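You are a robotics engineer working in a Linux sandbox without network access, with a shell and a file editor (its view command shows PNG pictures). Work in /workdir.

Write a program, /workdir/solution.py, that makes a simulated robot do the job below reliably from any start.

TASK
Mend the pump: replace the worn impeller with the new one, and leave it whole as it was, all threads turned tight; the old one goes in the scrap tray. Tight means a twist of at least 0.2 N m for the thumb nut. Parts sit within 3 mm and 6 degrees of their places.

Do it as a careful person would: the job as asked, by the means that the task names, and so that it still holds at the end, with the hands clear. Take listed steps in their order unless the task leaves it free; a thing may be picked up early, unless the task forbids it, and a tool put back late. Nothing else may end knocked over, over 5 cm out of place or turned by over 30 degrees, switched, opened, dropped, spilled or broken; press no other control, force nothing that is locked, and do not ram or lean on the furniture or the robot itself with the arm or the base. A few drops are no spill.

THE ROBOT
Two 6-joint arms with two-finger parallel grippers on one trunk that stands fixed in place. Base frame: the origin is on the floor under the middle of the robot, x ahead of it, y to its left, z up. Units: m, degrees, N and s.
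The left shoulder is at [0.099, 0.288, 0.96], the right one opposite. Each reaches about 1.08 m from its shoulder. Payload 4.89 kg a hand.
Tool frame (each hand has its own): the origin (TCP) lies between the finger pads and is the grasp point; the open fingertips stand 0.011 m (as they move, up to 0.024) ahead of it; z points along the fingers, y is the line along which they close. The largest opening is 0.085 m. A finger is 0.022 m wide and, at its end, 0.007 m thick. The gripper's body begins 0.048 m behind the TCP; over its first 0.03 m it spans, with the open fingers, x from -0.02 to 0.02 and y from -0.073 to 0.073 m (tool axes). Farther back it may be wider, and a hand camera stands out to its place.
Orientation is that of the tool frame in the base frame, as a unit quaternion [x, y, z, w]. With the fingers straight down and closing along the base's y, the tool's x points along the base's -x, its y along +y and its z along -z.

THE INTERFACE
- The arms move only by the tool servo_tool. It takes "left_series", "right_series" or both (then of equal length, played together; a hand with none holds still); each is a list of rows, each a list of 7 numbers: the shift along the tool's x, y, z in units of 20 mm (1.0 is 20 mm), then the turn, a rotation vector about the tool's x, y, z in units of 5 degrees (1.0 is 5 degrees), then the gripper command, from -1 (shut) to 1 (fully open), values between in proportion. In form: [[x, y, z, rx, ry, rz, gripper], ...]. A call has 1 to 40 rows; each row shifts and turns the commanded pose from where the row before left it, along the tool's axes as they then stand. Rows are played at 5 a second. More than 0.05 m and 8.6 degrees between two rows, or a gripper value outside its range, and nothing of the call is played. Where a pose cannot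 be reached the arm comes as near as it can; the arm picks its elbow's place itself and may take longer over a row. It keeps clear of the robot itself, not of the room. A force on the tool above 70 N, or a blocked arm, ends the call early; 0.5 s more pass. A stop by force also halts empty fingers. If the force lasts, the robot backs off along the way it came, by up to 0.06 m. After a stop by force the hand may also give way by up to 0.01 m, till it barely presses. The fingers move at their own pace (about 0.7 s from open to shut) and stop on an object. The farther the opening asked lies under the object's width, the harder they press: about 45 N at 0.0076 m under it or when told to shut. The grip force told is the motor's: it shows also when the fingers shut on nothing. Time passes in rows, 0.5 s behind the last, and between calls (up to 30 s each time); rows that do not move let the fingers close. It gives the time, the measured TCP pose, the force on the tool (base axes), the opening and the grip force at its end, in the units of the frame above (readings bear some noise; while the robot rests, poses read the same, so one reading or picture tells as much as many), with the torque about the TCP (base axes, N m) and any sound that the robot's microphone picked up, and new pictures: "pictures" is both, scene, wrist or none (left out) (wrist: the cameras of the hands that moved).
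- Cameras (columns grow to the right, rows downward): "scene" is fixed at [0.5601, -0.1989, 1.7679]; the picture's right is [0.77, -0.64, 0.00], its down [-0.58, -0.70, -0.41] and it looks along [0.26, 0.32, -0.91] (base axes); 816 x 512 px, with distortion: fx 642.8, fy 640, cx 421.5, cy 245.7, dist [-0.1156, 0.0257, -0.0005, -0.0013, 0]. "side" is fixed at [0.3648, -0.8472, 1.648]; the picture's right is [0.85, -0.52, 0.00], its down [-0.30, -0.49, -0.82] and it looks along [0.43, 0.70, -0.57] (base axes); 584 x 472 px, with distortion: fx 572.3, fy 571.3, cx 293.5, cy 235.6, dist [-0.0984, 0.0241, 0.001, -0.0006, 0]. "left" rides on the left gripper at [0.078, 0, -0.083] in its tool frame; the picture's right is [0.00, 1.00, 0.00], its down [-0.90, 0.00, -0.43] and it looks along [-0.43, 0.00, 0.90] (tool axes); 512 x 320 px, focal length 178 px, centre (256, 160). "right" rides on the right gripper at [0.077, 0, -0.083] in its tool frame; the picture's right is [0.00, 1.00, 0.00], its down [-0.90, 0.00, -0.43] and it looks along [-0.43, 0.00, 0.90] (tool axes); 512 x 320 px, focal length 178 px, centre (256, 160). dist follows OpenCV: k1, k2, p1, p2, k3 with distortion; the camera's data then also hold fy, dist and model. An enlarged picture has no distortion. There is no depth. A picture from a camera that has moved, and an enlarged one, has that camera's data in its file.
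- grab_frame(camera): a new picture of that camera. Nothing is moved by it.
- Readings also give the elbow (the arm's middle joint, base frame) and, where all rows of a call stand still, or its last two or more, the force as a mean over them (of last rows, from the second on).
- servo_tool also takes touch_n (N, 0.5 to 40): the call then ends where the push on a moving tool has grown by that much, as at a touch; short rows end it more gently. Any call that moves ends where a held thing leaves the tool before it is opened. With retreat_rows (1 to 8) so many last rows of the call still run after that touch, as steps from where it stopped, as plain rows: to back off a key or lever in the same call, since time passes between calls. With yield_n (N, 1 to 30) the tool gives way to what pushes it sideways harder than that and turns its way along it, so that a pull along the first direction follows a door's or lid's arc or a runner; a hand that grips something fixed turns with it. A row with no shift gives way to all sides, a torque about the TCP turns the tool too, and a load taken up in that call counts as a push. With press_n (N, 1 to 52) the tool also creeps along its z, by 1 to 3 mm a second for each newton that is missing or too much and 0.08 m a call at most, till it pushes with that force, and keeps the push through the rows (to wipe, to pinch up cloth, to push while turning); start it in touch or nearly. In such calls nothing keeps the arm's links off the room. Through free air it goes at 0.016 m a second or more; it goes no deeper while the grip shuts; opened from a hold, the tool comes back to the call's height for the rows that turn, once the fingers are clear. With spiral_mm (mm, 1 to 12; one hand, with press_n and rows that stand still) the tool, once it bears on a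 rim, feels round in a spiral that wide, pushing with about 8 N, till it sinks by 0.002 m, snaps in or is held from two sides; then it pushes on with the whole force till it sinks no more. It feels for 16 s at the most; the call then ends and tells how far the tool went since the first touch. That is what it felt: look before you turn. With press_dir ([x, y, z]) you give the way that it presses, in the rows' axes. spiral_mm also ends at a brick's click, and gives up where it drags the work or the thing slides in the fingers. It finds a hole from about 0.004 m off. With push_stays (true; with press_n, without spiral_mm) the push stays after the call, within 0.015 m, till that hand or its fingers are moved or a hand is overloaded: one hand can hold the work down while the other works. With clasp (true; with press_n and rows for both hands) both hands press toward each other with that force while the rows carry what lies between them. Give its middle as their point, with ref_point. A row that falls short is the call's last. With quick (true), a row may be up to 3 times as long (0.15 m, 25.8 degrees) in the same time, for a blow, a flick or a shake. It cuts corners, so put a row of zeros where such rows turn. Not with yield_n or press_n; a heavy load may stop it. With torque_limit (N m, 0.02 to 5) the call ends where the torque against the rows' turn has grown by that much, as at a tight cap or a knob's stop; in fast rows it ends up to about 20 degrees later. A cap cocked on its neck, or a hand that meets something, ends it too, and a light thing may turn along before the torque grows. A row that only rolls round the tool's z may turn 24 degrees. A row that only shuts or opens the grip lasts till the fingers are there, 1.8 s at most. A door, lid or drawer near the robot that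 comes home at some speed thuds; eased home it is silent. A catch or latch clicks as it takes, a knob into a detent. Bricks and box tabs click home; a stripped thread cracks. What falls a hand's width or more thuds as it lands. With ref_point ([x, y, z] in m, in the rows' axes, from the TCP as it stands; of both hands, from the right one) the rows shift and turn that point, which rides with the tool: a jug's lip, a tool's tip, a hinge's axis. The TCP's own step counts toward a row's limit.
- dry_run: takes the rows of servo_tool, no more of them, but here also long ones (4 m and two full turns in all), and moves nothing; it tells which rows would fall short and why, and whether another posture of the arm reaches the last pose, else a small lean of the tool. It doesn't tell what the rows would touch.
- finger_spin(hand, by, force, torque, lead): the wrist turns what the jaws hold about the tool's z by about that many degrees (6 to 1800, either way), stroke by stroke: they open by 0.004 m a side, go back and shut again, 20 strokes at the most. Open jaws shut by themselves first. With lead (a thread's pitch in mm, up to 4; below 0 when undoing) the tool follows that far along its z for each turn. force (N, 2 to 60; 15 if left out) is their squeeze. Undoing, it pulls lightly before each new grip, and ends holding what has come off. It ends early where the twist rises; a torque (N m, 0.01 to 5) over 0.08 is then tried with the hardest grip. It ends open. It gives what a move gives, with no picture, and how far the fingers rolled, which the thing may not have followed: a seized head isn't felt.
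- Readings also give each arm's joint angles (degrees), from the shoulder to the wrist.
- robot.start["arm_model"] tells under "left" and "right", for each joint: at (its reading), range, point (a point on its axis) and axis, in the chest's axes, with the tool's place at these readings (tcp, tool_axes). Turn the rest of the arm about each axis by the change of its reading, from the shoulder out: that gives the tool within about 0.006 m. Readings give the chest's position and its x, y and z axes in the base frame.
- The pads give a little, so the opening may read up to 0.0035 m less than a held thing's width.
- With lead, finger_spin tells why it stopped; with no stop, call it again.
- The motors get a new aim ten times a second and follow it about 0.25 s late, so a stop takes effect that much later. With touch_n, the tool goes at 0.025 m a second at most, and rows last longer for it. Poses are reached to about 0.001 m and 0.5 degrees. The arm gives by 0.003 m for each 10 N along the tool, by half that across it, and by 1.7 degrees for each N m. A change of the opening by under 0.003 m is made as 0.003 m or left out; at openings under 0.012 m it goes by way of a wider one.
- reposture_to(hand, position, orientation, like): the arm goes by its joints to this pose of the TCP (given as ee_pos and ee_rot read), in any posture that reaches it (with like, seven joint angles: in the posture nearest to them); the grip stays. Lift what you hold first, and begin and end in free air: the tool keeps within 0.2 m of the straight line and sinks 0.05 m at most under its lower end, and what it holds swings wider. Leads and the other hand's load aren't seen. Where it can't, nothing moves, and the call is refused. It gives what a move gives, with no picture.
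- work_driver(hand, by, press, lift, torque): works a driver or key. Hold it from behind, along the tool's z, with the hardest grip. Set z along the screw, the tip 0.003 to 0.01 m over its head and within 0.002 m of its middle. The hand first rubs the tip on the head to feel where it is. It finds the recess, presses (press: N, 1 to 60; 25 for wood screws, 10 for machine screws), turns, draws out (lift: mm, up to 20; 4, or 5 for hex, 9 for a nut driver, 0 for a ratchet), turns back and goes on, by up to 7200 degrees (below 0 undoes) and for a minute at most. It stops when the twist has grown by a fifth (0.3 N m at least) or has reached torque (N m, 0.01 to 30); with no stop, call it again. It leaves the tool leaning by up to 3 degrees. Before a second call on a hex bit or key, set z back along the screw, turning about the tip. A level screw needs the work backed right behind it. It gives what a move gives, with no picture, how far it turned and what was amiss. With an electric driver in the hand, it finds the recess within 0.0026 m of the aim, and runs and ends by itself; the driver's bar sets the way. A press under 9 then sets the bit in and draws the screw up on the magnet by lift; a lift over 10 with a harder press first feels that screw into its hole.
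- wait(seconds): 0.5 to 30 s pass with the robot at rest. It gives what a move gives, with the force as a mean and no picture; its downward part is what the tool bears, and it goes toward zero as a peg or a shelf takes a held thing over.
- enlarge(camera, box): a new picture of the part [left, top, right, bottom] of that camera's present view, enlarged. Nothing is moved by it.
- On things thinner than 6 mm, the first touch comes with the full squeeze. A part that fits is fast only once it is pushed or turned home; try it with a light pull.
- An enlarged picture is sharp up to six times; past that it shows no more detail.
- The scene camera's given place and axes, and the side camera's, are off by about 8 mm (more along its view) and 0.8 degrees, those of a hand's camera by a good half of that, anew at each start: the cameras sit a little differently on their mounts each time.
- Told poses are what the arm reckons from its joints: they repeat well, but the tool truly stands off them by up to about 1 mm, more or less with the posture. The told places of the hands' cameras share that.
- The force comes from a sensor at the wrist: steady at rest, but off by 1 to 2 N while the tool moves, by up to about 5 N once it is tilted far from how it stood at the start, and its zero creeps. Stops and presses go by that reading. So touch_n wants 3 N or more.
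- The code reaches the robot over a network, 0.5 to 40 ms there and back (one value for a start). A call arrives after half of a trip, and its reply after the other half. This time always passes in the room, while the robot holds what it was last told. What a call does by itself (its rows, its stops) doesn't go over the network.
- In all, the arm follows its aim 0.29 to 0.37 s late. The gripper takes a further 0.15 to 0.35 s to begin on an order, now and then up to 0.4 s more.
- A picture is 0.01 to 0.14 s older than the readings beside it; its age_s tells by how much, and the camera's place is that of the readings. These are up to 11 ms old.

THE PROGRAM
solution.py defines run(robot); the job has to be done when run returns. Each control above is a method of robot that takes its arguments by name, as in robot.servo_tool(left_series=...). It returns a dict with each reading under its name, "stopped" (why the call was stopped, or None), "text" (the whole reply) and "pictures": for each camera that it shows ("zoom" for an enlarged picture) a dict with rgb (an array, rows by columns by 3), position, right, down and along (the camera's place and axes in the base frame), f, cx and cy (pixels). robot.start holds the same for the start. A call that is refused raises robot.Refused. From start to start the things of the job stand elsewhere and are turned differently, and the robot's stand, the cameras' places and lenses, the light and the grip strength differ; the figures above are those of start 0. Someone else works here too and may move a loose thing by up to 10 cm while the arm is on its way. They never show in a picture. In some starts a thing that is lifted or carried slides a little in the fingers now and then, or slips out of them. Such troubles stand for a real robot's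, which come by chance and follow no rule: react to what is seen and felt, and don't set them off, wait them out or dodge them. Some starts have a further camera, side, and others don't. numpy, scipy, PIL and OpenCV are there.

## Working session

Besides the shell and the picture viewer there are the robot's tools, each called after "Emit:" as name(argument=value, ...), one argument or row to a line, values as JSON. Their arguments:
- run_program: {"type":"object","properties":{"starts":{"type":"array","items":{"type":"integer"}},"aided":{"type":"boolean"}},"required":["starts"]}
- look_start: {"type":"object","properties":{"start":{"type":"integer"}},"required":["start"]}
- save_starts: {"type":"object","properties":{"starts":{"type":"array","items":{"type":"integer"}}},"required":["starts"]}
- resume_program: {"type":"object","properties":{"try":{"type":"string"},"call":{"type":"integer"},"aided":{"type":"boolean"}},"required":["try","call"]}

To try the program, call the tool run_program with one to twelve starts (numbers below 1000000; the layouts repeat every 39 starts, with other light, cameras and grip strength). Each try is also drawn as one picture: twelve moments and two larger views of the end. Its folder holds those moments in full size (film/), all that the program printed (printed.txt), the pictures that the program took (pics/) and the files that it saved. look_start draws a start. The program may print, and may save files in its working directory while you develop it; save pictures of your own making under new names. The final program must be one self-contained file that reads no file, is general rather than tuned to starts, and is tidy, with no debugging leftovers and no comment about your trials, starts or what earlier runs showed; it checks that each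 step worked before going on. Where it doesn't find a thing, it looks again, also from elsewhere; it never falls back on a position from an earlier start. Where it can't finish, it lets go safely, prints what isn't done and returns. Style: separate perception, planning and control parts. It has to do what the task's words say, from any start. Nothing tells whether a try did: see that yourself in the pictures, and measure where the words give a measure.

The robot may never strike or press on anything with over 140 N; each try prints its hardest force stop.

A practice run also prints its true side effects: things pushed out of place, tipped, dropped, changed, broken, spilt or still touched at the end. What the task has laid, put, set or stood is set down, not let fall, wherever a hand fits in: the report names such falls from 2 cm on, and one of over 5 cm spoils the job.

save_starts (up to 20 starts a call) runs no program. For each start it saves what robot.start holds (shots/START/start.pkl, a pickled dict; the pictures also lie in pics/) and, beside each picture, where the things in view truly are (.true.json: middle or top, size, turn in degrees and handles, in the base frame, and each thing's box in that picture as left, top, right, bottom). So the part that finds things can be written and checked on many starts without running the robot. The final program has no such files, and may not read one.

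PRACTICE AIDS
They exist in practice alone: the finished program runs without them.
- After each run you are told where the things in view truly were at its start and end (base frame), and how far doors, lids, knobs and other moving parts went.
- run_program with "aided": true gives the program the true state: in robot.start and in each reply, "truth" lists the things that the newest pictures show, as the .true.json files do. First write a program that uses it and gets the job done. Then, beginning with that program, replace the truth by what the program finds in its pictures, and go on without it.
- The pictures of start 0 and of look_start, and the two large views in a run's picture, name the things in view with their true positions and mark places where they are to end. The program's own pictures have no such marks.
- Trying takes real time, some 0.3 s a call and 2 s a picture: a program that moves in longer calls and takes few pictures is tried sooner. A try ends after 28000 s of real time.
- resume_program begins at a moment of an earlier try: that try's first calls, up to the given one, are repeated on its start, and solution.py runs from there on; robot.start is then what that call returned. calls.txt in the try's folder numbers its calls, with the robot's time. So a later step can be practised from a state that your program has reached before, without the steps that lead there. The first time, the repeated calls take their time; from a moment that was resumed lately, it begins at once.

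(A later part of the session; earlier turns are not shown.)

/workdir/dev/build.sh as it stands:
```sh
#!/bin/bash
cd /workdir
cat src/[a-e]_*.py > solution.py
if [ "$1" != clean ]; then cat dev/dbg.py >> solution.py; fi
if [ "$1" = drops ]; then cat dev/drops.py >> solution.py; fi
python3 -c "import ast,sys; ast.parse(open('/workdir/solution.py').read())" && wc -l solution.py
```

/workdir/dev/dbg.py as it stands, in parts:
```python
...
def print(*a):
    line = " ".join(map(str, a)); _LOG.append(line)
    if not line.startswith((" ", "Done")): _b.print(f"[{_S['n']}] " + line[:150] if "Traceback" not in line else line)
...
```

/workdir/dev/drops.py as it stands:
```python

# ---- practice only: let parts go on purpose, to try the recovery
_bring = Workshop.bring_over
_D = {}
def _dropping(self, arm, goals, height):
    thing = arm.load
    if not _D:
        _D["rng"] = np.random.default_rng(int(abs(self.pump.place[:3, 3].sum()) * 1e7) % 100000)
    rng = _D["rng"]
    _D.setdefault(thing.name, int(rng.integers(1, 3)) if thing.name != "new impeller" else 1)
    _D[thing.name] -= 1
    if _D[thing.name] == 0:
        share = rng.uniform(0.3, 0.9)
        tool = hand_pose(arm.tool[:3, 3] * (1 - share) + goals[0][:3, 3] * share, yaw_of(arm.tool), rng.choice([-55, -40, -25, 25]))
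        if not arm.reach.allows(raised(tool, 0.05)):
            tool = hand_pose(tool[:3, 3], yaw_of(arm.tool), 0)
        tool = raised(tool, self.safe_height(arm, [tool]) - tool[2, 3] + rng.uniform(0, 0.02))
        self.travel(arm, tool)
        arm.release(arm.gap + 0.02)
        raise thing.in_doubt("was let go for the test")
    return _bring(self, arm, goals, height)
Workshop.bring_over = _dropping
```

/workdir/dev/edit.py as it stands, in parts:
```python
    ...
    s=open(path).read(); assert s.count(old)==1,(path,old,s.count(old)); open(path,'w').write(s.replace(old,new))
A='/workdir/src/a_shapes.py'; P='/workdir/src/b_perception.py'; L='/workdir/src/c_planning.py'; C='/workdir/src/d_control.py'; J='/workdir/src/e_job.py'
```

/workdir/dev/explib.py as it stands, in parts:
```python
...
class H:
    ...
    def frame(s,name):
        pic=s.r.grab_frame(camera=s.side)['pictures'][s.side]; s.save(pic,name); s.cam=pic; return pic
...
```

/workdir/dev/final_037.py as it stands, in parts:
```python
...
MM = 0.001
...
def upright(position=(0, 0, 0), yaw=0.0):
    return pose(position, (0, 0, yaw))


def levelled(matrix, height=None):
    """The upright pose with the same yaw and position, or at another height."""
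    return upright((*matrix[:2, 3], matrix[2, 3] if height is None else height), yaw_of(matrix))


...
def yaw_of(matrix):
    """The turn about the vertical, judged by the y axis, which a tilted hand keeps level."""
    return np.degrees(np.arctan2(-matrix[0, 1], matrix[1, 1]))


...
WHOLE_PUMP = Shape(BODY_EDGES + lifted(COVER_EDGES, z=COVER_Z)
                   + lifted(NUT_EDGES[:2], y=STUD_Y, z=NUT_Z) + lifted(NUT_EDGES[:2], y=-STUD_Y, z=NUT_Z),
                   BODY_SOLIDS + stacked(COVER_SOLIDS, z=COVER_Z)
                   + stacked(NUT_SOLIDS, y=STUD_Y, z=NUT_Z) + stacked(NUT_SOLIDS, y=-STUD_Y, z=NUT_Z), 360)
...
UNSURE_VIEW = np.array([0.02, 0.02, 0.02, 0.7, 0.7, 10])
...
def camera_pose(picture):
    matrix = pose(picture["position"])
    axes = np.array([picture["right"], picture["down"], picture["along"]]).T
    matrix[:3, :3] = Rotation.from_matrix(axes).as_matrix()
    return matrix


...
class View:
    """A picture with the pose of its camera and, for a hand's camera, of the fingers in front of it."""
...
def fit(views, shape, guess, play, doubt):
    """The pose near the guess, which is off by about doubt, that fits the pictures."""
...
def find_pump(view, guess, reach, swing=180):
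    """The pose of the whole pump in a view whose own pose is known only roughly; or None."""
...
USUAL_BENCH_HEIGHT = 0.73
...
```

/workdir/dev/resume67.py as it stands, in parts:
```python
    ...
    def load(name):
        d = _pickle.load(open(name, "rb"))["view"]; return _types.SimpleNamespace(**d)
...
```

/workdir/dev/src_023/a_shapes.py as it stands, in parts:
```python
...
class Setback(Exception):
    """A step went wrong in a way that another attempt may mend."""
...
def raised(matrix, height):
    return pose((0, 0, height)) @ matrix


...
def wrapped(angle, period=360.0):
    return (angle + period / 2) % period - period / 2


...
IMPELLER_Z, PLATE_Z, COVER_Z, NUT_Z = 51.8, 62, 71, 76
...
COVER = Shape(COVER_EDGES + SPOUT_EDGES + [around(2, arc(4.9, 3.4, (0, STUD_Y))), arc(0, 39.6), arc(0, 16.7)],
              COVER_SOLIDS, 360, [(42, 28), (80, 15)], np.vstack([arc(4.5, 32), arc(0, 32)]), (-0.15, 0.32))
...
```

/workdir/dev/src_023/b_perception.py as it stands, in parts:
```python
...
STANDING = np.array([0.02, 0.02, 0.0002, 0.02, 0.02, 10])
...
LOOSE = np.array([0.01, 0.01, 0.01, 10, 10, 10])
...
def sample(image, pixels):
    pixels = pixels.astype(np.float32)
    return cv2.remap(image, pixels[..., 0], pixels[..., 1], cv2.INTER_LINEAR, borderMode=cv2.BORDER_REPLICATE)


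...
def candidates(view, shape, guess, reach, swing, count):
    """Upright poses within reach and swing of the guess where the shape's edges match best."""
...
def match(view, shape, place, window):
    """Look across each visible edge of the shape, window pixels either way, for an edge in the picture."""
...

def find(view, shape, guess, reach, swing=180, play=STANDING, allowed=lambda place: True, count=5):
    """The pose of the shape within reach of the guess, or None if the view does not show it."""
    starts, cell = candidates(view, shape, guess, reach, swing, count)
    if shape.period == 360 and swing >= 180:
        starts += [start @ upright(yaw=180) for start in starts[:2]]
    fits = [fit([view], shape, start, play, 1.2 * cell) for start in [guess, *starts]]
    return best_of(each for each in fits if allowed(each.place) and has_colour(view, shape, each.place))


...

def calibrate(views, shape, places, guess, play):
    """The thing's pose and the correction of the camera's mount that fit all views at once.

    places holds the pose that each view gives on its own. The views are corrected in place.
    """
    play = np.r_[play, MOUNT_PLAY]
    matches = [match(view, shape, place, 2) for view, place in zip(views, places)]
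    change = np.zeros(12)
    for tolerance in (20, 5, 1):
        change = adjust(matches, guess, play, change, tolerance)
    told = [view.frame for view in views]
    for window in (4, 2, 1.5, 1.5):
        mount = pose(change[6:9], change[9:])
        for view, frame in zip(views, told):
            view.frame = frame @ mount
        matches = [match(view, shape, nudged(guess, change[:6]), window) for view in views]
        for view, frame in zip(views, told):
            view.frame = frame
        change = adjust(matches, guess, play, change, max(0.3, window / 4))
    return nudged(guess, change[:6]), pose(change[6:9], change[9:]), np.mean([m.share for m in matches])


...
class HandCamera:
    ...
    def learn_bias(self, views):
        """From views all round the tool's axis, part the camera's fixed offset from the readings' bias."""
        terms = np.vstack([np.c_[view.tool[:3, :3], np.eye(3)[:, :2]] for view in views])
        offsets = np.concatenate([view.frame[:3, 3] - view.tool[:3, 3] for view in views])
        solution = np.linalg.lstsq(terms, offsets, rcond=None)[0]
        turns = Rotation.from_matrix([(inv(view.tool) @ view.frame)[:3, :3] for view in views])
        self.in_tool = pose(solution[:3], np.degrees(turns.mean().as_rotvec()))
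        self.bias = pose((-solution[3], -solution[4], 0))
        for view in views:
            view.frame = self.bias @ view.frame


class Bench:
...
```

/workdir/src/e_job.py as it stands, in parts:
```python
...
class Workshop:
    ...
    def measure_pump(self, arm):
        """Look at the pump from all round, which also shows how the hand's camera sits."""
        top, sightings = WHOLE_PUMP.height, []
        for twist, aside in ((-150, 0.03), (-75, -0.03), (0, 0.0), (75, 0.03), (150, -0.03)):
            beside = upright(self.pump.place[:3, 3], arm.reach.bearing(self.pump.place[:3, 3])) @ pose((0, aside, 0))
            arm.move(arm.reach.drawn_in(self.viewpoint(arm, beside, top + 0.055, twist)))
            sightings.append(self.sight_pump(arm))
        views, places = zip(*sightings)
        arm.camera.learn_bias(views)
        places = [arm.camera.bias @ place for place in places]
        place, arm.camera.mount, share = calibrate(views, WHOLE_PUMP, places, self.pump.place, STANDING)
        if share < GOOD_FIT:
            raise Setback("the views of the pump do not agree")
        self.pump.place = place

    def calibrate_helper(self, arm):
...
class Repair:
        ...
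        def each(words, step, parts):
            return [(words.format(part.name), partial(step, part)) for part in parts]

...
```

```bash
cd /workdir && cat runs/040_start5408/pics/009_zoom.json; echo; cat runs/040_start5408/pics/001_left.json; echo; nproc; cat > dev/facing.py <<'E'
import sys, json, glob, os, re, numpy as np, cv2
exec(open(sys.argv[1]).read())
np.set_printoptions(precision=3, suppress=True, linewidth=200)
from multiprocessing import Pool
cv2.setNumThreads(1)
def pic(p):
    j=json.load(open(p[:-4]+".json")); j["rgb"]=cv2.imread(p)[:,:,::-1]; return j
IN_TOOL=np.eye(4); IN_TOOL[:3,:3]=Rotation.from_matrix(np.array([[0,1,0],[-.9,0,-.43],[-.43,0,.9]]).T).as_matrix(); IN_TOOL[:3,3]=[.078,0,-.083]
def hand(p):
    j=pic(p); f=camera_pose(j); return View(j,f,f@inv(IN_TOOL),0.085)
def one(run):
    P=sorted(glob.glob(run+"/pics/*.png"))
    sc=[p for p in P if p.endswith("scene.png")][1]; j=pic(sc)
    Z=[p for p in P if p.endswith("zoom.png")]
    a=find_pump(View(j,camera_pose(j)),upright((0.85,0,USUAL_BENCH_HEIGHT)),0.5)
    out=f"{os.path.basename(run):18s} scene yaw {yaw_of(a):6.1f} z {a[2,3]:.3f}"
    v=hand(Z[0]); b=find_pump(v,levelled(a),0.06)
    out+=f" close yaw {yaw_of(b):6.1f}"
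    right=b if abs(yaw_of(b))<90 else b@upright(yaw=180)
    f=[fit([v],WHOLE_PUMP,right@upright(yaw=y),UNSURE_VIEW,2*MM) for y in (0,180)]
    out+=f" ev {f[0].evidence:.0f}/{f[1].evidence:.0f} share {f[0].share:.2f}/{f[1].share:.2f}"
    return out
if __name__=="__main__":
    with Pool(4) as p:
        for o in p.imap(one,sys.argv[2:]): print(o,flush=True)
E
time OMP_NUM_THREADS=1 OPENBLAS_NUM_THREADS=1 python3 dev/facing.py dev/final_037.py runs/040_start*
```

```text
{"position": [0.8004, 0.1302, 1.0401], "right": [0.2041, 0.9789, 0.0048], "down": [0.8813, -0.1858, 0.4346], "along": [0.4264, -0.0844, -0.9006], "f": 378.7, "cx": 270.9, "cy": 251.7, "age_s": 0.038}
{"position": [0.5894, 0.282, 1.1639], "right": [0.0016, 1.0, 0.0017], "down": [0.902, -0.0022, 0.4317], "along": [0.4317, 0.0008, -0.902], "f": 177.5, "cx": 256.0, "cy": 160.0, "age_s": 0.031}
2
040_start142463    scene yaw   -0.5 z 0.726 close yaw    0.0 ev 366/328 share 0.84/0.82
040_start189783    scene yaw    0.5 z 0.713 close yaw   -0.1 ev 382/352 share 0.87/0.85
040_start24376     scene yaw   -0.3 z 0.719 close yaw   -0.3 ev 367/324 share 0.84/0.81
040_start350900    scene yaw   -0.1 z 0.721 close yaw    0.3 ev 366/333 share 0.84/0.82
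040_start427554    scene yaw    0.2 z 0.743 close yaw    0.1 ev 374/328 share 0.84/0.80
040_start5408      scene yaw   -0.3 z 0.738 close yaw  179.5 ev 388/360 share 0.87/0.86
040_start544952    scene yaw   -0.1 z 0.729 close yaw   -0.2 ev 344/302 share 0.81/0.77
040_start689942    scene yaw    0.2 z 0.744 close yaw    0.1 ev 408/374 share 0.89/0.87
040_start788209    scene yaw   -0.0 z 0.741 close yaw    0.1 ev 400/360 share 0.87/0.86
040_start935945    scene yaw   -0.0 z 0.737 close yaw   -0.0 ev 365/332 share 0.84/0.82
040_start93694     scene yaw    1.3 z 0.734 close yaw   -0.3 ev 360/322 share 0.83/0.81
040_start99998     scene yaw   -0.1 z 0.734 close yaw    0.1 ev 414/360 share 0.89/0.85
real	0m42.271s
user	1m18.972s
sys	0m0.207s
```

```bash
cd /workdir && python3 - <<'E'
def sub(path, old, new):
    s=open(path).read(); assert s.count(old)==1,(path,old,s.count(old)); open(path,"w").write(s.replace(old,new))
sub("src/b_perception.py",
'''    starts, cell = candidates(view, shape, guess, reach, swing, count)
    if shape.period == 360 and swing >= 180:
        starts += [start @ upright(yaw=180) for start in starts[:2]]
    fits = [fit([view], shape, start, play, 1.2 * cell) for start in [guess, *starts]]
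    return best_of''',
'''    def fitted(places):
        return [fit([view], shape, place, play, 1.2 * cell) for place in places]

    starts, cell = candidates(view, shape, guess, reach, swing, count)
    fits = fitted([guess, *starts])
    if shape.period == 360 and swing >= 180:   # such a thing may look much the same from behind
        fits += fitted(start @ upright(yaw=180) for start in starts[:2])
        fits += fitted(both_ways(max(fits, key=lambda each: each.evidence).place))
    return best_of''')
sub("src/b_perception.py",
'''def find(view, shape, guess,''',
'''def both_ways(place):
    return place, place @ upright(yaw=180)


def find(view, shape, guess,''')
sub("src/b_perception.py",
'''def calibrate(views, shape''',
'''def rightly_faced(views, pump):
    """The pump's pose or its half turn, whichever the arrow on its board and the spout of its cover bear out."""
    def evidence(place):
        return sum(match(view, shape, raised(place, height), 2.5).evidence
                   for view in views for shape, height in ((WHOLE_PUMP, 0), (COVER, COVER_Z * MM)))

    return max(both_ways(pump), key=evidence)


def calibrate(views, shape''')
sub("src/e_job.py",
'''            raise Setback("the views of the pump do not agree")
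        self.pump.place = place
''','''            raise Setback("the views of the pump do not agree")
        self.pump.place = rightly_faced(views, place)
''')
E
cat src/[a-e]_*.py > /tmp/new.py
cat > dev/facing2.py <<'E'
import sys
exec(open("dev/facing.py").read().split("def one")[0])
def one(run):
    P=sorted(glob.glob(run+"/pics/*.png"))
    sc=[p for p in P if p.endswith("scene.png")][1]; j=pic(sc)
    Z=[p for p in P if p.endswith("zoom.png")]
    a=find_pump(View(j,camera_pose(j)),upright((0.85,0,USUAL_BENCH_HEIGHT)),0.5)
    out=f"{os.path.basename(run):18s} scene {yaw_of(a):6.1f}"
    b=find_pump(hand(Z[0]),levelled(a),0.06)
    out+=f" close {yaw_of(b):6.1f}"
    g=levelled(b,0.725)
    if abs(yaw_of(g))<90: g=g@upright(yaw=180)      # start from the wrong facing on purpose
    views=[hand(z) for z in Z[1:6]]
    places=[find_pump(v,g,0.04,8) for v in views]
    if any(p is None for p in places): return out+" not found flipped"
    place,mount,share=calibrate(views,WHOLE_PUMP,places,g,STANDING)
    ev=lambda p,s,h: sum(match(v,s,raised(p,h),2.5).evidence for v in views)
    w,r=both_ways(place)
    out+=f" share {share:.2f} pump {ev(r,WHOLE_PUMP,0):.0f}/{ev(w,WHOLE_PUMP,0):.0f} cover {ev(r,COVER,.071):.0f}/{ev(w,COVER,.071):.0f} -> {yaw_of(rightly_faced(views,place)):.1f}"
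    return out
if __name__=="__main__":
    with Pool(2) as p:
        for o in p.imap(one,sys.argv[2:]): print(o,flush=True)
E
time OMP_NUM_THREADS=1 OPENBLAS_NUM_THREADS=1 timeout 500 python3 dev/facing2.py /tmp/new.py runs/040_start* runs/037_start* runs/035_start*; ls runs/*/v*_find_COVER.pkl | wc -l
```

```text
040_start142463    scene   -0.5 close    0.0 share 0.78 pump -474/-511 cover -226/-320 -> -0.0
040_start189783    scene    0.5 close   -0.1 share 0.81 pump -680/-647 cover -420/-458 -> -0.0
040_start24376     scene   -0.3 close   -0.3 share 0.75 pump -750/-758 cover -502/-549 -> 0.0
040_start350900    scene   -0.1 close    0.3 share 0.78 pump -422/-434 cover -264/-324 -> 0.2
040_start427554    scene    0.2 close    0.1 share 0.78 pump -699/-692 cover -467/-493 -> 0.1
040_start5408      scene   -0.3 close   -0.5 share 0.80 pump -409/-407 cover -256/-308 -> -0.1
040_start544952    scene   -0.1 close   -0.2 share 0.75 pump -629/-630 cover -474/-481 -> 0.1
040_start689942    scene    0.2 close    0.1 share 0.82 pump -330/-336 cover -258/-340 -> -0.0
040_start788209    scene   -0.0 close    0.1 share 0.81 pump -498/-522 cover -282/-374 -> -0.1
040_start935945    scene   -0.0 close   -0.0 share 0.76 pump -636/-628 cover -454/-454 -> 179.9
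040_start93694     scene    1.3 close   -0.3 share 0.81 pump -78/-184 cover -181/-254 -> 0.0
040_start99998     scene   -0.1 close    0.1 share 0.82 pump -590/-578 cover -318/-392 -> -0.1
037_start100635    scene   -0.7 close   -0.7 share 0.77 pump -304/-311 cover -300/-340 -> -0.2
037_start132528    scene    0.5 close    0.1 share 0.79 pump -556/-550 cover -378/-428 -> 0.1
037_start266089    scene   -0.0 close   -0.2 share 0.76 pump -710/-692 cover -426/-474 -> 0.1
037_start295290    scene   -0.4 close    0.3 share 0.78 pump -514/-512 cover -278/-393 -> -0.1
037_start387360    scene   -0.2 close    0.1 share 0.80 pump -560/-582 cover -323/-391 -> -0.0
037_start610159    scene    0.0 close    0.1 share 0.76 pump -719/-716 cover -407/-466 -> -0.1
037_start741493    scene    0.4 close    0.1 share 0.80 pump -658/-662 cover -444/-512 -> 0.2
037_start74479     scene   -0.2 close    0.6 share 0.74 pump -648/-634 cover -360/-404 -> 0.2
037_start838279    scene   -0.3 close   -0.5 share 0.79 pump -702/-666 cover -412/-450 -> -0.1
037_start856941    scene   -0.1 close    0.4 share 0.82 pump -506/-536 cover -392/-434 -> 0.0
037_start860378    scene    0.9 close   -0.2 share 0.77 pump -675/-690 cover -482/-516 -> 0.1
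037_start955479    scene    0.0 close   -0.3 share 0.75 pump 10/-34 cover -225/-306 -> -0.4
035_start1209      scene   -0.6 close   -0.6 share 0.79 pump -4/-66 cover -120/-172 -> 0.0
035_start20250     scene   -0.2 close    0.5 share 0.78 pump -473/-483 cover -404/-464 -> 0.1
035_start314163    scene   -0.4 close   -0.0 share 0.80 pump -121/-196 cover -32/-131 -> -0.1
035_start32        scene    0.1 close    0.6 share 0.77 pump -664/-686 cover -330/-357 -> 0.2
035_start33        scene   -0.1 close    0.3 share 0.75 pump -122/-128 cover -202/-260 -> -0.0
035_start34        scene   -0.4 close   -0.1 share 0.79 pump -689/-684 cover -440/-475 -> 0.0
035_start35        scene    0.4 close    0.1 share 0.76 pump -690/-672 cover -412/-448 -> -0.0
035_start36        scene   -0.4 close   -0.2 share 0.78 pump -12/-115 cover -190/-228 -> 0.1
035_start37        scene   -0.1 close    0.2 share 0.80 pump -592/-584 cover -368/-433 -> 0.0
035_start38        scene   -0.4 close    0.3 share 0.81 pump -724/-714 cover -466/-488 -> -0.2
035_start5660      scene    0.1 close   -0.2 share 0.76 pump -758/-737 cover -498/-520 -> -0.0
035_start77783     scene    0.4 close   -0.4 share 0.77 pump -382/-432 cover -262/-292 -> 0.0
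780
real	2m41.893s
user	5m17.769s
sys	0m0.633s
```

```bash
cd /workdir && python3 - <<'E'
def sub(path, old, new):
    s=open(path).read(); assert s.count(old)==1,(path,old,s.count(old)); open(path,"w").write(s.replace(old,new))
sub("src/b_perception.py",
'''    def evidence(place):
        return sum(match(view, shape, raised(place, height), 2.5).evidence
                   for view in views for shape, height in ((WHOLE_PUMP, 0), (COVER, COVER_Z * MM)))
''','''    def evidence(place):
        return sum(fit([view], shape, raised(place, height), LOOSE / 5, 2 * MM).evidence
                   for view in views for shape, height in ((WHOLE_PUMP, 0), (COVER, COVER_Z * MM)))
''')
sub("src/b_perception.py",
'''    places holds the pose that each view gives on its own. The views are corrected in place.
''','''    places holds the pose that each view gives on its own.
''')
sub("src/e_job.py",
'''        self.pump.place = rightly_faced(views, place)
''','''        for view in views:
            view.frame = view.frame @ arm.camera.mount
        self.pump.place = rightly_faced(views, place)
''')
s=open("dev/facing2.py").read()
s=s.replace("    ev=lambda p,s,h: sum(match(v,s,raised(p,h),2.5).evidence for v in views)",
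"    for v in views: v.frame=v.frame@mount\n    ev=lambda p,s,h: sum(fit([v],s,raised(p,h),LOOSE/5,2*MM).evidence for v in views)")
open("dev/facing2.py","w").write(s)
E
cat src/[a-e]_*.py > /tmp/new.py
time OMP_NUM_THREADS=1 OPENBLAS_NUM_THREADS=1 timeout 550 python3 dev/facing2.py /tmp/new.py runs/040_start* runs/037_start* runs/035_start* runs/023_start*
```

```text
040_start142463    scene   -0.5 close    0.0 share 0.78 pump 1680/1479 cover 622/444 -> -0.0
040_start189783    scene    0.5 close   -0.1 share 0.81 pump 1737/1560 cover 720/518 -> -0.0
040_start24376     scene   -0.3 close   -0.3 share 0.75 pump 1566/1374 cover 665/410 -> 0.0
040_start350900    scene   -0.1 close    0.3 share 0.78 pump 1754/1544 cover 798/514 -> 0.2
040_start427554    scene    0.2 close    0.1 share 0.78 pump 1660/1460 cover 684/428 -> 0.1
040_start5408      scene   -0.3 close   -0.5 share 0.80 pump 1802/1597 cover 751/510 -> -0.1
040_start544952    scene   -0.1 close   -0.2 share 0.75 pump 1614/1396 cover 654/442 -> 0.1
040_start689942    scene    0.2 close    0.1 share 0.82 pump 1806/1586 cover 763/518 -> -0.0
040_start788209    scene   -0.0 close    0.1 share 0.81 pump 1762/1575 cover 747/519 -> -0.1
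040_start935945    scene   -0.0 close   -0.0 share 0.76 pump 1677/1460 cover 675/410 -> -0.1
040_start93694     scene    1.3 close   -0.3 share 0.81 pump 1810/1598 cover 760/516 -> 0.0
040_start99998     scene   -0.1 close    0.1 share 0.82 pump 1864/1654 cover 780/554 -> -0.1
037_start100635    scene   -0.7 close   -0.7 share 0.77 pump 1698/1478 cover 670/466 -> -0.2
037_start132528    scene    0.5 close    0.1 share 0.79 pump 1770/1558 cover 708/491 -> 0.1
037_start266089    scene   -0.0 close   -0.2 share 0.76 pump 1638/1418 cover 560/345 -> 0.1
037_start295290    scene   -0.4 close    0.3 share 0.78 pump 1688/1471 cover 680/414 -> -0.1
037_start387360    scene   -0.2 close    0.1 share 0.80 pump 1784/1570 cover 724/534 -> -0.0
037_start610159    scene    0.0 close    0.1 share 0.76 pump 1654/1465 cover 664/447 -> -0.1
037_start741493    scene    0.4 close    0.1 share 0.80 pump 1758/1544 cover 730/475 -> 0.2
037_start74479     scene   -0.2 close    0.6 share 0.74 pump 1600/1404 cover 625/422 -> 0.2
037_start838279    scene   -0.3 close   -0.5 share 0.79 pump 1736/1514 cover 681/419 -> -0.1
037_start856941    scene   -0.1 close    0.4 share 0.82 pump 1846/1634 cover 788/532 -> 0.0
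037_start860378    scene    0.9 close   -0.2 share 0.77 pump 1656/1442 cover 714/460 -> 0.1
037_start955479    scene    0.0 close   -0.3 share 0.75 pump 1642/1448 cover 629/412 -> -0.4
035_start1209      scene   -0.6 close   -0.6 share 0.79 pump 1762/1541 cover 728/450 -> 0.0
035_start20250     scene   -0.2 close    0.5 share 0.78 pump 1701/1488 cover 706/437 -> 0.1
035_start314163    scene   -0.4 close   -0.0 share 0.80 pump 1742/1555 cover 720/510 -> -0.1
035_start32        scene    0.1 close    0.6 share 0.77 pump 1590/1372 cover 604/428 -> 0.2
035_start33        scene   -0.1 close    0.3 share 0.75 pump 1620/1444 cover 681/436 -> -0.0
035_start34        scene   -0.4 close   -0.1 share 0.79 pump 1738/1558 cover 686/459 -> 0.0
035_start35        scene    0.4 close    0.1 share 0.76 pump 1677/1489 cover 687/498 -> -0.0
035_start36        scene   -0.4 close   -0.2 share 0.78 pump 1736/1528 cover 725/468 -> 0.1
035_start37        scene   -0.1 close    0.2 share 0.80 pump 1796/1582 cover 744/524 -> 0.0
035_start38        scene   -0.4 close    0.3 share 0.81 pump 1792/1597 cover 774/526 -> -0.2
035_start5660      scene    0.1 close   -0.2 share 0.76 pump 1669/1478 cover 660/424 -> -0.0
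035_start77783     scene    0.4 close   -0.4 share 0.77 pump 1688/1484 cover 654/410 -> 0.0
023_start20        scene   -0.4 close    0.1 share 0.82 pump 1798/1596 cover 738/494 -> 0.0
023_start21        scene   -0.7 close   -0.3 share 0.79 pump 1706/1513 cover 706/452 -> 0.0
023_start22        scene    0.9 close   -0.0 share 0.75 pump 1632/1440 cover 626/404 -> -0.0
023_start23        scene   -1.3 close    0.1 share 0.80 pump 1776/1540 cover 772/556 -> 0.1
023_start24        scene    0.8 close   -0.1 share 0.82 pump 1828/1614 cover 834/592 -> -0.0
023_start25        scene   -0.5 close    0.0 share 0.77 pump 1673/1458 cover 620/432 -> 0.2
023_start26        scene    0.6 close    0.6 share 0.76 pump 1696/1484 cover 695/458 -> -0.1
023_start27        scene    0.1 close   -0.3 share 0.79 pump 1722/1517 cover 766/486 -> 0.2
023_start28        scene   -0.8 close    0.4 share 0.78 pump 1700/1477 cover 682/450 -> 0.0
023_start29        scene    0.6 close    0.0 share 0.77 pump 1673/1466 cover 644/420 -> 0.1
023_start30        scene   -0.2 close    0.4 share 0.80 pump 1743/1540 cover 720/500 -> -0.1
023_start31        scene   -0.0 close    0.2 share 0.81 pump 1798/1584 cover 728/492 -> 0.2
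real	4m30.784s
user	8m50.701s
sys	0m0.997s
```

```bash
cd /workdir && cat > dev/facing3.py <<'E'
import sys, pickle, random
exec(open("dev/facing.py").read().split("def one")[0])
def load(p):
    d=pickle.load(open(p,"rb")); v=View.__new__(View); v.__dict__.update(d["view"])
    v.image=cv2.imdecode(v.image,1).astype(np.float32)
    if v.load is not None: v.load=(globals()[v.load[0]],v.load[1])
    return d,v
def one(p):
    try: d,v=load(p)
    except Exception as e: return None
    if d["result"] is None or len(d["more"])<2: return None
    reach,play=d["more"]; play=STANDING if play is None else play
    if reach>0.05: return None
    n=find(v,COVER,d["guess"],reach,play=play,count=3)
    if n is None: return (p,None,0,0,d["stack"])
    f=[fit([v],COVER,q,play,2*MM).evidence for q in both_ways(n)]
    return (p,wrapped(yaw_of(n)-yaw_of(d["result"])),f[0],f[1],d["stack"],wrapped(yaw_of(n)-yaw_of(d["guess"])))
if __name__=="__main__":
    P=sorted(glob.glob("runs/0[12]*/v*_find_COVER.pkl")+glob.glob("runs/03*/v*_find_COVER.pkl")); print(len(P)); random.seed(1); P=random.sample(P,min(420,len(P)))
    with Pool(2) as p: R=[r for r in p.map(one,P,8) if r]
    print(len(R),"not found",[r[0] for r in R if r[1] is None])
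    R=[r for r in R if r[1] is not None]
    print("changed",[(r[0],round(r[1])) for r in R if abs(r[1])>3])
    print("flipped vs guess",[(r[0],round(r[5]),r[4][-40:]) for r in R if abs(r[5])>90])
    R.sort(key=lambda r:r[2]-r[3])
    for r in R[:14]: print(r[0],r[2],r[3],r[4][-50:])
    print(np.percentile([r[2]-r[3] for r in R],[1,5,25,50,75]))
E
time OMP_NUM_THREADS=1 OPENBLAS_NUM_THREADS=1 timeout 500 python3 dev/facing3.py /tmp/new.py
```

```text
780
189 not found ['runs/017_start43/v551_140_find_COVER.pkl', 'runs/017_start45/v376_102_find_COVER.pkl', 'runs/017_start45/v446_146_find_COVER.pkl', 'runs/017_start43/v604_172_find_COVER.pkl', 'runs/017_start45/v411_124_find_COVER.pkl', 'runs/017_start45/v551_212_find_COVER.pkl']
changed []
flipped vs guess []
runs/034_start67/v129_036_find_COVER.pkl 229.5 211.0 re_of_plate>take_off>put_aside>set_down>sight>find
runs/016_start55/v360_091_find_COVER.pkl 196.0 171.0 fit_part>check_seated>find
runs/022_start54/v359_078_find_COVER.pkl 195.5 168.5 fit_part>check_seated>find
runs/017_start47/v170_036_find_COVER.pkl 174.0 147.0 take_off>take>approach>sight>find
runs/018_start43/v387_092_find_COVER.pkl 241.0 213.0 fit_part>insert>take>approach>sight>find
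runs/013_start55/v129_027_find_COVER.pkl 191.0 161.5 take_off>take>approach>sight>find
runs/012_start17/v129_021_find_COVER.pkl 175.0 145.0 take_off>take>approach>sight>find
runs/021_start49/v466_105_find_COVER.pkl 166.5 136.5 fit_part>check_seated>find
runs/017_start42/v129_027_find_COVER.pkl 188.0 157.5 take_off>take>approach>sight>find
runs/011_start9/v289_050_find_COVER.pkl 179.5 148.5 fit_part>check_seated>find
runs/017_start43/v212_042_find_COVER.pkl 167.5 136.5 take_off>take>approach>sight>find
runs/019_start91/v143_030_find_COVER.pkl 231.0 197.0 take_off>put_aside>set_down>sight>find
runs/012_start15/v281_053_find_COVER.pkl 210.0 176.0 fit_part>check_seated>find
runs/031_start63/v326_075_find_COVER.pkl 168.5 134.0 fit_part>check_seated>find
[26.64 31.   43.   53.5  64.  ]
real	2m28.071s
user	4m46.774s
sys	0m0.289s
```

```bash
cd /workdir && dev/build.sh clean && python3 dev/names.py | grep -v "unused local"; awk 'length>120' solution.py | wc -l; diff dev/final_037.py solution.py; cp solution.py dev/final_041.py; md5sum solution.py; python3 -c "
import random
random.seed(41)
out=[];seen={13, 18, 33, 25, 6, 28, 4, 12, 38, 21, 31, 15, 16, 36, 23, 26, 5, 2, 17, 35, 1, 32, 9, 19}
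while len(out)<11:
    n=random.randrange(2000,999999)
    if n%39 not in seen:
        seen.add(n%39); out.append(n)
print(out,[n%39 for n in out])"
```

```text
1815 solution.py
unused run
0
513a514,517
> def both_ways(place):
>     return place, place @ upright(yaw=180)
> 
> 
515a520,522
>     def fitted(places):
>         return [fit([view], shape, place, play, 1.2 * cell) for place in places]
> 
517,519c524,527
<     if shape.period == 360 and swing >= 180:
<         starts += [start @ upright(yaw=180) for start in starts[:2]]
<     fits = [fit([view], shape, start, play, 1.2 * cell) for start in [guess, *starts]]
---
>     fits = fitted([guess, *starts])
>     if shape.period == 360 and swing >= 180:   # such a thing may look much the same from behind
>         fits += fitted(start @ upright(yaw=180) for start in starts[:2])
>         fits += fitted(both_ways(max(fits, key=lambda each: each.evidence).place))
551a560,568
> def rightly_faced(views, pump):
>     """The pump's pose or its half turn, whichever the arrow on its board and the spout of its cover bear out."""
>     def evidence(place):
>         return sum(fit([view], shape, raised(place, height), LOOSE / 5, 2 * MM).evidence
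>                    for view in views for shape, height in ((WHOLE_PUMP, 0), (COVER, COVER_Z * MM)))
> 
>     return max(both_ways(pump), key=evidence)
> 
> 
555c572
<     places holds the pose that each view gives on its own. The views are corrected in place.
---
>     places holds the pose that each view gives on its own.
1306c1323,1325
<         self.pump.place = place
---
>         for view in views:
>             view.frame = view.frame @ arm.camera.mount
>         self.pump.place = rightly_faced(views, place)
b9195a80b0785fa1e655eb0e17c67bfc  solution.py
[401529, 243926, 725656, 11781, 21224, 996893, 688455, 652928, 64389, 297526, 133075] [24, 20, 22, 3, 8, 14, 27, 29, 0, 34, 7]
```

Emit:
run_program(
  starts=[5408,401529,243926,725656,11781,21224,996893,688455,652928,64389,297526,133075],
  aided=false,
)

```text
start 5408: the program ran to its end; ended at 800 s after 439 calls; force stops 0; side effects: none; picture: runs/041_start5408/film.png
truly, at the start (base frame, m): new impeller middle [0.812, -0.098, 0.739], turned -67.0 degrees; pump cover middle [0.879, 0.11, 0.821], turned -90.0 degrees; thumb nut middle [0.885, 0.17, 0.809], turned -90.0 degrees; thumb nut middle [0.885, 0.05, 0.809], turned -90.0 degrees; scrap tray top [0.862, -0.249, 0.729], turned 36.0 degrees; scrap tray middle [0.862, -0.249, 0.737], turned 36.0 degrees
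truly, at the end (base frame, m): new impeller middle [0.885, 0.11, 0.791], turned 0.0 degrees; pump cover middle [0.879, 0.109, 0.821], turned -90.0 degrees; thumb nut middle [0.885, 0.17, 0.81], turned -60.0 degrees; thumb nut middle [0.885, 0.05, 0.809], turned 166.0 degrees; worn impeller middle [0.862, -0.248, 0.743], turned -180.0 degrees; scrap tray top [0.862, -0.249, 0.729], turned 36.0 degrees
Done: find the pump, the new impeller and the tray.
Done: take off the first nut.
Done: take off the second nut.
Done: take off the cover.
Done: take off the inlet plate.
Done: put the worn impeller in the scrap tray.
Done: fit the new impeller.
Done: fit the inlet plate.
Done: fit the cover.
Done: make sure of the inlet plate.
Done: start the first nut.
Done: screw down the second nut.
Done: screw down the first nut.
The first nut bears a twist of 0.45 N m.
The second nut bears a twist of 0.41 N m.
Done: tighten both nuts.

start 401529: the program ran to its end; ended at 823 s after 433 calls; force stops 0; side effects: none; picture: runs/041_start401529/film.png
truly, at the start (base frame, m): new impeller middle [0.728, 0.077, 0.739], turned 85.0 degrees; pump cover middle [0.879, 0.16, 0.821], turned -90.0 degrees; thumb nut middle [0.885, 0.22, 0.809], turned -90.0 degrees; thumb nut middle [0.885, 0.1, 0.809], turned -90.0 degrees; scrap tray top [0.905, -0.28, 0.729], turned -90.0 degrees; scrap tray middle [0.905, -0.28, 0.737], turned -90.0 degrees
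truly, at the end (base frame, m): new impeller middle [0.885, 0.16, 0.791], turned 90.0 degrees; pump cover middle [0.879, 0.159, 0.821], turned -90.0 degrees; thumb nut middle [0.885, 0.22, 0.81], turned -63.0 degrees; thumb nut middle [0.885, 0.1, 0.809], turned 176.0 degrees; worn impeller middle [0.903, -0.28, 0.743], turned 180.0 degrees; scrap tray top [0.905, -0.28, 0.729], turned -90.0 degrees
Done: find the pump, the new impeller and the tray.
Done: take off the first nut.
Done: take off the second nut.
Done: take off the cover.
Done: take off the inlet plate.
Done: put the worn impeller in the scrap tray.
Done: fit the new impeller.
Done: fit the inlet plate.
Done: fit the cover.
Done: make sure of the inlet plate.
Done: start the first nut.
Done: screw down the second nut.
Done: screw down the first nut.
The first nut bears a twist of 0.36 N m.
The second nut bears a twist of 0.38 N m.
Done: tighten both nuts.

start 243926: the program ran to its end; ended at 859 s after 479 calls; force stops 0; side effects: none; picture: runs/041_start243926/film.png
truly, at the start (base frame, m): new impeller middle [0.751, 0.028, 0.739], turned 24.0 degrees; pump cover middle [0.829, 0.16, 0.821], turned -90.0 degrees; thumb nut middle [0.835, 0.22, 0.809], turned -90.0 degrees; thumb nut middle [0.835, 0.1, 0.809], turned -90.0 degrees; scrap tray top [0.855, -0.28, 0.729], turned -90.0 degrees
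truly, at the end (base frame, m): new impeller middle [0.835, 0.16, 0.791], turned 0.0 degrees; inlet plate middle [0.835, 0.16, 0.799], turned -72.0 degrees; pump cover middle [0.829, 0.159, 0.821], turned -90.0 degrees; thumb nut middle [0.835, 0.22, 0.81], turned -62.0 degrees; thumb nut middle [0.835, 0.1, 0.809], turned 165.0 degrees; worn impeller middle [0.857, -0.28, 0.743], turned 173.0 degrees; scrap tray top [0.855, -0.28, 0.729], turned -90.0 degrees
Done: find the pump, the new impeller and the tray.
Done: take off the first nut.
Done: take off the second nut.
Done: take off the cover.
Done: take off the inlet plate.
Done: put the worn impeller in the scrap tray.
Setback: the new impeller slipped out of the fingers.
Looking for the new impeller.
Done: fit the new impeller.
Setback: the inlet plate slipped out of the fingers.
Looking for the inlet plate.
Done: fit the inlet plate.
Done: fit the cover.
Done: make sure of the inlet plate.
Done: start the first nut.
Done: screw down the second nut.
Done: screw down the first nut.
The first nut bears a twist of 0.47 N m.
The second nut bears a twist of 0.38 N m.
Done: tighten both nuts.

start 725656: the program ran to its end; ended at 890 s after 461 calls; force stops 0; side effects: none; picture: runs/041_start725656/film.png
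truly, at the start (base frame, m): new impeller middle [0.912, 0.012, 0.739], turned -37.0 degrees; inlet plate middle [0.885, 0.16, 0.799], turned -90.0 degrees; pump cover middle [0.879, 0.16, 0.821], turned -90.0 degrees; thumb nut middle [0.885, 0.22, 0.809], turned -90.0 degrees; thumb nut middle [0.885, 0.1, 0.809], turned -90.0 degrees; scrap tray top [0.905, -0.28, 0.729], turned -90.0 degrees
truly, at the end (base frame, m): new impeller middle [0.885, 0.16, 0.791], turned 0.0 degrees; inlet plate middle [0.885, 0.16, 0.799], turned -90.0 degrees; pump cover middle [0.879, 0.159, 0.821], turned -90.0 degrees; thumb nut middle [0.885, 0.22, 0.81], turned -62.0 degrees; thumb nut middle [0.885, 0.1, 0.809], turned 163.0 degrees; worn impeller middle [0.906, -0.281, 0.743], turned -90.0 degrees; scrap tray top [0.905, -0.28, 0.729], turned -90.0 degrees
Done: find the pump, the new impeller and the tray.
Done: take off the first nut.
Done: take off the second nut.
Done: take off the cover.
Done: take off the inlet plate.
Done: put the worn impeller in the scrap tray.
Done: fit the new impeller.
Done: fit the inlet plate.
Looking for the cover.
Done: fit the cover.
Done: make sure of the inlet plate.
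Done: start the first nut.
Done: screw down the second nut.
Done: screw down the first nut.
The first nut bears a twist of 0.38 N m.
The second nut bears a twist of 0.40 N m.
Done: tighten both nuts.

start 11781: the program ran to its end; ended at 1040 s after 549 calls; force stops 0; side effects: none; picture: runs/041_start11781/film.png
truly, at the start (base frame, m): new impeller middle [0.83, 0.023, 0.739], turned -2.0 degrees; pump cover middle [0.829, 0.26, 0.821], turned -90.0 degrees; thumb nut middle [0.835, 0.32, 0.809], turned -90.0 degrees; thumb nut middle [0.835, 0.2, 0.809], turned -90.0 degrees; scrap tray top [0.855, -0.18, 0.729], turned -90.0 degrees
truly, at the end (base frame, m): new impeller middle [0.835, 0.26, 0.791], turned 0.0 degrees; inlet plate middle [0.835, 0.26, 0.799], turned -75.0 degrees; pump cover middle [0.829, 0.26, 0.821], turned -90.0 degrees; thumb nut middle [0.835, 0.32, 0.81], turned -33.0 degrees; thumb nut middle [0.835, 0.2, 0.809], turned 145.0 degrees; worn impeller middle [0.854, -0.179, 0.743], turned -165.0 degrees; scrap tray top [0.855, -0.18, 0.729], turned -90.0 degrees
Done: find the pump, the new impeller and the tray.
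Setback: the first nut slipped out of the fingers.
Looking for the first nut.
Done: take off the first nut.
Setback: the second nut slipped out of the fingers.
Looking for the second nut.
The second nut lies tilted by 179 degrees.
Setback: something is in the way of the second nut.
Looking for the second nut.
The second nut lies tilted by 90 degrees.
Done: take off the second nut.
Setback: something is in the way of the cover.
Done: take off the cover.
Looking for the inlet plate.
Done: take off the inlet plate.
Looking for the worn impeller.
Done: put the worn impeller in the scrap tray.
Setback: the new impeller slipped out of the fingers.
Looking for the new impeller.
Done: fit the new impeller.
Done: fit the inlet plate.
Done: fit the cover.
Done: make sure of the inlet plate.
Done: start the first nut.
Done: screw down the second nut.
Done: screw down the first nut.
The first nut bears a twist of 0.37 N m.
The second nut bears a twist of 0.38 N m.
Done: tighten both nuts.

start 21224: the program ran to its end; ended at 799 s after 433 calls; force stops 0; side effects: none; picture: runs/041_start21224/film.png
truly, at the start (base frame, m): new impeller middle [0.897, 0.068, 0.739], turned -133.0 degrees; pump cover middle [0.879, 0.21, 0.821], turned -90.0 degrees; thumb nut middle [0.885, 0.27, 0.809], turned -90.0 degrees; thumb nut middle [0.885, 0.15, 0.809], turned -90.0 degrees; scrap tray top [0.905, -0.23, 0.729], turned -90.0 degrees
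truly, at the end (base frame, m): new impeller middle [0.885, 0.21, 0.791], turned -89.0 degrees; pump cover middle [0.879, 0.209, 0.821], turned -90.0 degrees; thumb nut middle [0.885, 0.27, 0.81], turned -64.0 degrees; thumb nut middle [0.885, 0.15, 0.809], turned 159.0 degrees; worn impeller middle [0.902, -0.232, 0.743], turned -180.0 degrees; scrap tray top [0.905, -0.23, 0.729], turned -90.0 degrees
Done: find the pump, the new impeller and the tray.
Done: take off the first nut.
Done: take off the second nut.
Done: take off the cover.
Done: take off the inlet plate.
Done: put the worn impeller in the scrap tray.
Done: fit the new impeller.
Done: fit the inlet plate.
Done: fit the cover.
Done: make sure of the inlet plate.
Done: start the first nut.
Done: screw down the second nut.
Done: screw down the first nut.
The first nut bears a twist of 0.43 N m.
The second nut bears a twist of 0.37 N m.
Done: tighten both nuts.

start 996893: the program ran to its end; ended at 809 s after 422 calls; force stops 0; side effects: none; picture: runs/041_start996893/film.png
truly, at the start (base frame, m): new impeller middle [0.797, -0.004, 0.739], turned -95.0 degrees; pump cover middle [0.829, 0.16, 0.821], turned -90.0 degrees; thumb nut middle [0.835, 0.22, 0.809], turned -90.0 degrees; thumb nut middle [0.835, 0.1, 0.809], turned -90.0 degrees; scrap tray top [0.855, -0.28, 0.729], turned -90.0 degrees; scrap tray middle [0.855, -0.28, 0.737], turned -90.0 degrees
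truly, at the end (base frame, m): new impeller middle [0.835, 0.16, 0.791], turned -90.0 degrees; pump cover middle [0.829, 0.159, 0.821], turned -90.0 degrees; thumb nut middle [0.835, 0.22, 0.81], turned -63.0 degrees; thumb nut middle [0.835, 0.1, 0.809], turned 163.0 degrees; worn impeller middle [0.856, -0.282, 0.743], turned -90.0 degrees; scrap tray top [0.855, -0.28, 0.729], turned -90.0 degrees
Done: find the pump, the new impeller and the tray.
Done: take off the first nut.
Done: take off the second nut.
Done: take off the cover.
Done: take off the inlet plate.
Done: put the worn impeller in the scrap tray.
Done: fit the new impeller.
Done: fit the inlet plate.
Done: fit the cover.
Done: make sure of the inlet plate.
Done: start the first nut.
Done: screw down the second nut.
Done: screw down the first nut.
The first nut bears a twist of 0.37 N m.
The second nut bears a twist of 0.36 N m.
Done: tighten both nuts.

start 688455: the program ran to its end; ended at 833 s after 443 calls; force stops 0; side effects: none; picture: runs/041_start688455/film.png
truly, at the start (base frame, m): new impeller middle [0.7, -0.109, 0.739], turned 43.0 degrees; pump cover middle [0.829, 0.16, 0.821], turned -90.0 degrees; thumb nut middle [0.835, 0.22, 0.809], turned -90.0 degrees; thumb nut middle [0.835, 0.1, 0.809], turned -90.0 degrees; scrap tray top [0.922, -0.016, 0.729], turned -148.0 degrees
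truly, at the end (base frame, m): new impeller middle [0.835, 0.16, 0.791], turned 90.0 degrees; inlet plate middle [0.835, 0.16, 0.799], turned -69.0 degrees; pump cover middle [0.829, 0.159, 0.821], turned -90.0 degrees; thumb nut middle [0.835, 0.22, 0.81], turned -62.0 degrees; thumb nut middle [0.835, 0.1, 0.809], turned 167.0 degrees; worn impeller middle [0.921, -0.016, 0.743], turned -75.0 degrees; scrap tray top [0.922, -0.016, 0.729], turned -148.0 degrees
Done: find the pump, the new impeller and the tray.
Done: take off the first nut.
Done: take off the second nut.
Done: take off the cover.
Done: take off the inlet plate.
Done: put the worn impeller in the scrap tray.
Done: fit the new impeller.
Setback: the inlet plate is not seen between the fingers.
Looking for the inlet plate.
Done: fit the inlet plate.
Done: fit the cover.
Done: make sure of the inlet plate.
Done: start the first nut.
Done: screw down the second nut.
Done: screw down the first nut.
The first nut bears a twist of 0.43 N m.
The second nut bears a twist of 0.38 N m.
Done: tighten both nuts.

start 652928: the program ran to its end; ended at 849 s after 444 calls; force stops 0; side effects: none; picture: runs/041_start652928/film.png
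truly, at the start (base frame, m): new impeller middle [0.706, -0.032, 0.739], turned 143.0 degrees; pump cover middle [0.829, 0.16, 0.821], turned -90.0 degrees; thumb nut middle [0.835, 0.22, 0.809], turned -90.0 degrees; thumb nut middle [0.835, 0.1, 0.809], turned -90.0 degrees; scrap tray top [0.855, -0.28, 0.729], turned -90.0 degrees
truly, at the end (base frame, m): new impeller middle [0.835, 0.159, 0.791], turned 180.0 degrees; pump cover middle [0.829, 0.159, 0.821], turned -90.0 degrees; thumb nut middle [0.835, 0.22, 0.81], turned -62.0 degrees; thumb nut middle [0.835, 0.1, 0.809], turned 162.0 degrees; worn impeller middle [0.854, -0.28, 0.743], turned -173.0 degrees; scrap tray top [0.855, -0.28, 0.729], turned -90.0 degrees
Done: find the pump, the new impeller and the tray.
Done: take off the first nut.
Done: take off the second nut.
Done: take off the cover.
Done: take off the inlet plate.
Done: put the worn impeller in the scrap tray.
Done: fit the new impeller.
Done: fit the inlet plate.
Setback: the cover does not sit in the fingers as it should.
Done: fit the cover.
Done: make sure of the inlet plate.
Done: start the first nut.
Done: screw down the second nut.
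Done: screw down the first nut.
The first nut bears a twist of 0.40 N m.
The second nut bears a twist of 0.42 N m.
Done: tighten both nuts.

start 64389: the program ran to its end; ended at 801 s after 422 calls; force stops 0; side effects: none; picture: runs/041_start64389/film.png
truly, at the start (base frame, m): new impeller middle [0.679, 0.171, 0.739], turned 104.0 degrees; pump cover middle [0.829, 0.16, 0.821], turned -90.0 degrees; thumb nut middle [0.835, 0.22, 0.809], turned -90.0 degrees; thumb nut middle [0.835, 0.1, 0.809], turned -90.0 degrees; scrap tray top [0.873, -0.06, 0.729], turned -121.0 degrees
truly, at the end (base frame, m): new impeller middle [0.835, 0.16, 0.791], turned 90.0 degrees; pump cover middle [0.829, 0.159, 0.821], turned -90.0 degrees; thumb nut middle [0.835, 0.22, 0.81], turned -49.0 degrees; thumb nut middle [0.835, 0.1, 0.809], turned 161.0 degrees; worn impeller middle [0.872, -0.063, 0.743], turned -165.0 degrees; scrap tray top [0.873, -0.06, 0.729], turned -121.0 degrees
Done: find the pump, the new impeller and the tray.
Done: take off the first nut.
Done: take off the second nut.
Done: take off the cover.
Done: take off the inlet plate.
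Done: put the worn impeller in the scrap tray.
Done: fit the new impeller.
Done: fit the inlet plate.
Done: fit the cover.
Done: make sure of the inlet plate.
Done: start the first nut.
Done: screw down the second nut.
Done: screw down the first nut.
The first nut bears a twist of 0.36 N m.
The second nut bears a twist of 0.38 N m.
Done: tighten both nuts.

start 297526: the program ran to its end; ended at 823 s after 453 calls; force stops 0; side effects: none; picture: runs/041_start297526/film.png
truly, at the start (base frame, m): new impeller middle [0.79, 0.032, 0.739], turned -4.0 degrees; pump cover middle [0.879, 0.21, 0.821], turned -90.0 degrees; thumb nut middle [0.885, 0.27, 0.809], turned -90.0 degrees; thumb nut middle [0.885, 0.15, 0.809], turned -90.0 degrees; scrap tray top [0.905, -0.23, 0.729], turned -90.0 degrees
truly, at the end (base frame, m): new impeller middle [0.885, 0.21, 0.791], turned 0.0 degrees; inlet plate middle [0.886, 0.21, 0.799], turned -90.0 degrees; pump cover middle [0.879, 0.209, 0.821], turned -90.0 degrees; thumb nut middle [0.885, 0.27, 0.81], turned -66.0 degrees; thumb nut middle [0.885, 0.15, 0.809], turned 166.0 degrees; worn impeller middle [0.902, -0.23, 0.743], turned 180.0 degrees; scrap tray top [0.905, -0.23, 0.729], turned -90.0 degrees
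Done: find the pump, the new impeller and the tray.
Done: take off the first nut.
Done: take off the second nut.
Done: take off the cover.
Done: take off the inlet plate.
Done: put the worn impeller in the scrap tray.
Looking for the new impeller.
Done: fit the new impeller.
Done: fit the inlet plate.
Done: fit the cover.
Done: make sure of the inlet plate.
Done: start the first nut.
Done: screw down the second nut.
Done: screw down the first nut.
The first nut bears a twist of 0.36 N m.
The second nut bears a twist of 0.40 N m.
Done: tighten both nuts.

start 133075: the program ran to its end; ended at 826 s after 432 calls; force stops 0; side effects: none; picture: runs/041_start133075/film.png
truly, at the start (base frame, m): new impeller middle [0.676, -0.071, 0.739], turned 173.0 degrees; pump cover middle [0.829, 0.16, 0.821], turned -90.0 degrees; thumb nut middle [0.835, 0.22, 0.809], turned -90.0 degrees; thumb nut middle [0.835, 0.1, 0.809], turned -90.0 degrees; scrap tray top [0.855, -0.28, 0.729], turned -90.0 degrees
truly, at the end (base frame, m): new impeller middle [0.835, 0.159, 0.791], turned 180.0 degrees; pump cover middle [0.829, 0.16, 0.821], turned -90.0 degrees; thumb nut middle [0.835, 0.22, 0.81], turned -40.0 degrees; thumb nut middle [0.835, 0.1, 0.809], turned 156.0 degrees; worn impeller middle [0.848, -0.283, 0.743], turned -180.0 degrees; scrap tray top [0.855, -0.28, 0.729], turned -90.0 degrees
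Done: find the pump, the new impeller and the tray.
Done: take off the first nut.
Done: take off the second nut.
Done: take off the cover.
Done: take off the inlet plate.
Done: put the worn impeller in the scrap tray.
Done: fit the new impeller.
Done: fit the inlet plate.
Done: fit the cover.
Done: make sure of the inlet plate.
Done: start the first nut.
Done: screw down the second nut.
Done: screw down the first nut.
The first nut bears a twist of 0.36 N m.
The second nut bears a twist of 0.38 N m.
Done: tighten both nuts.
```

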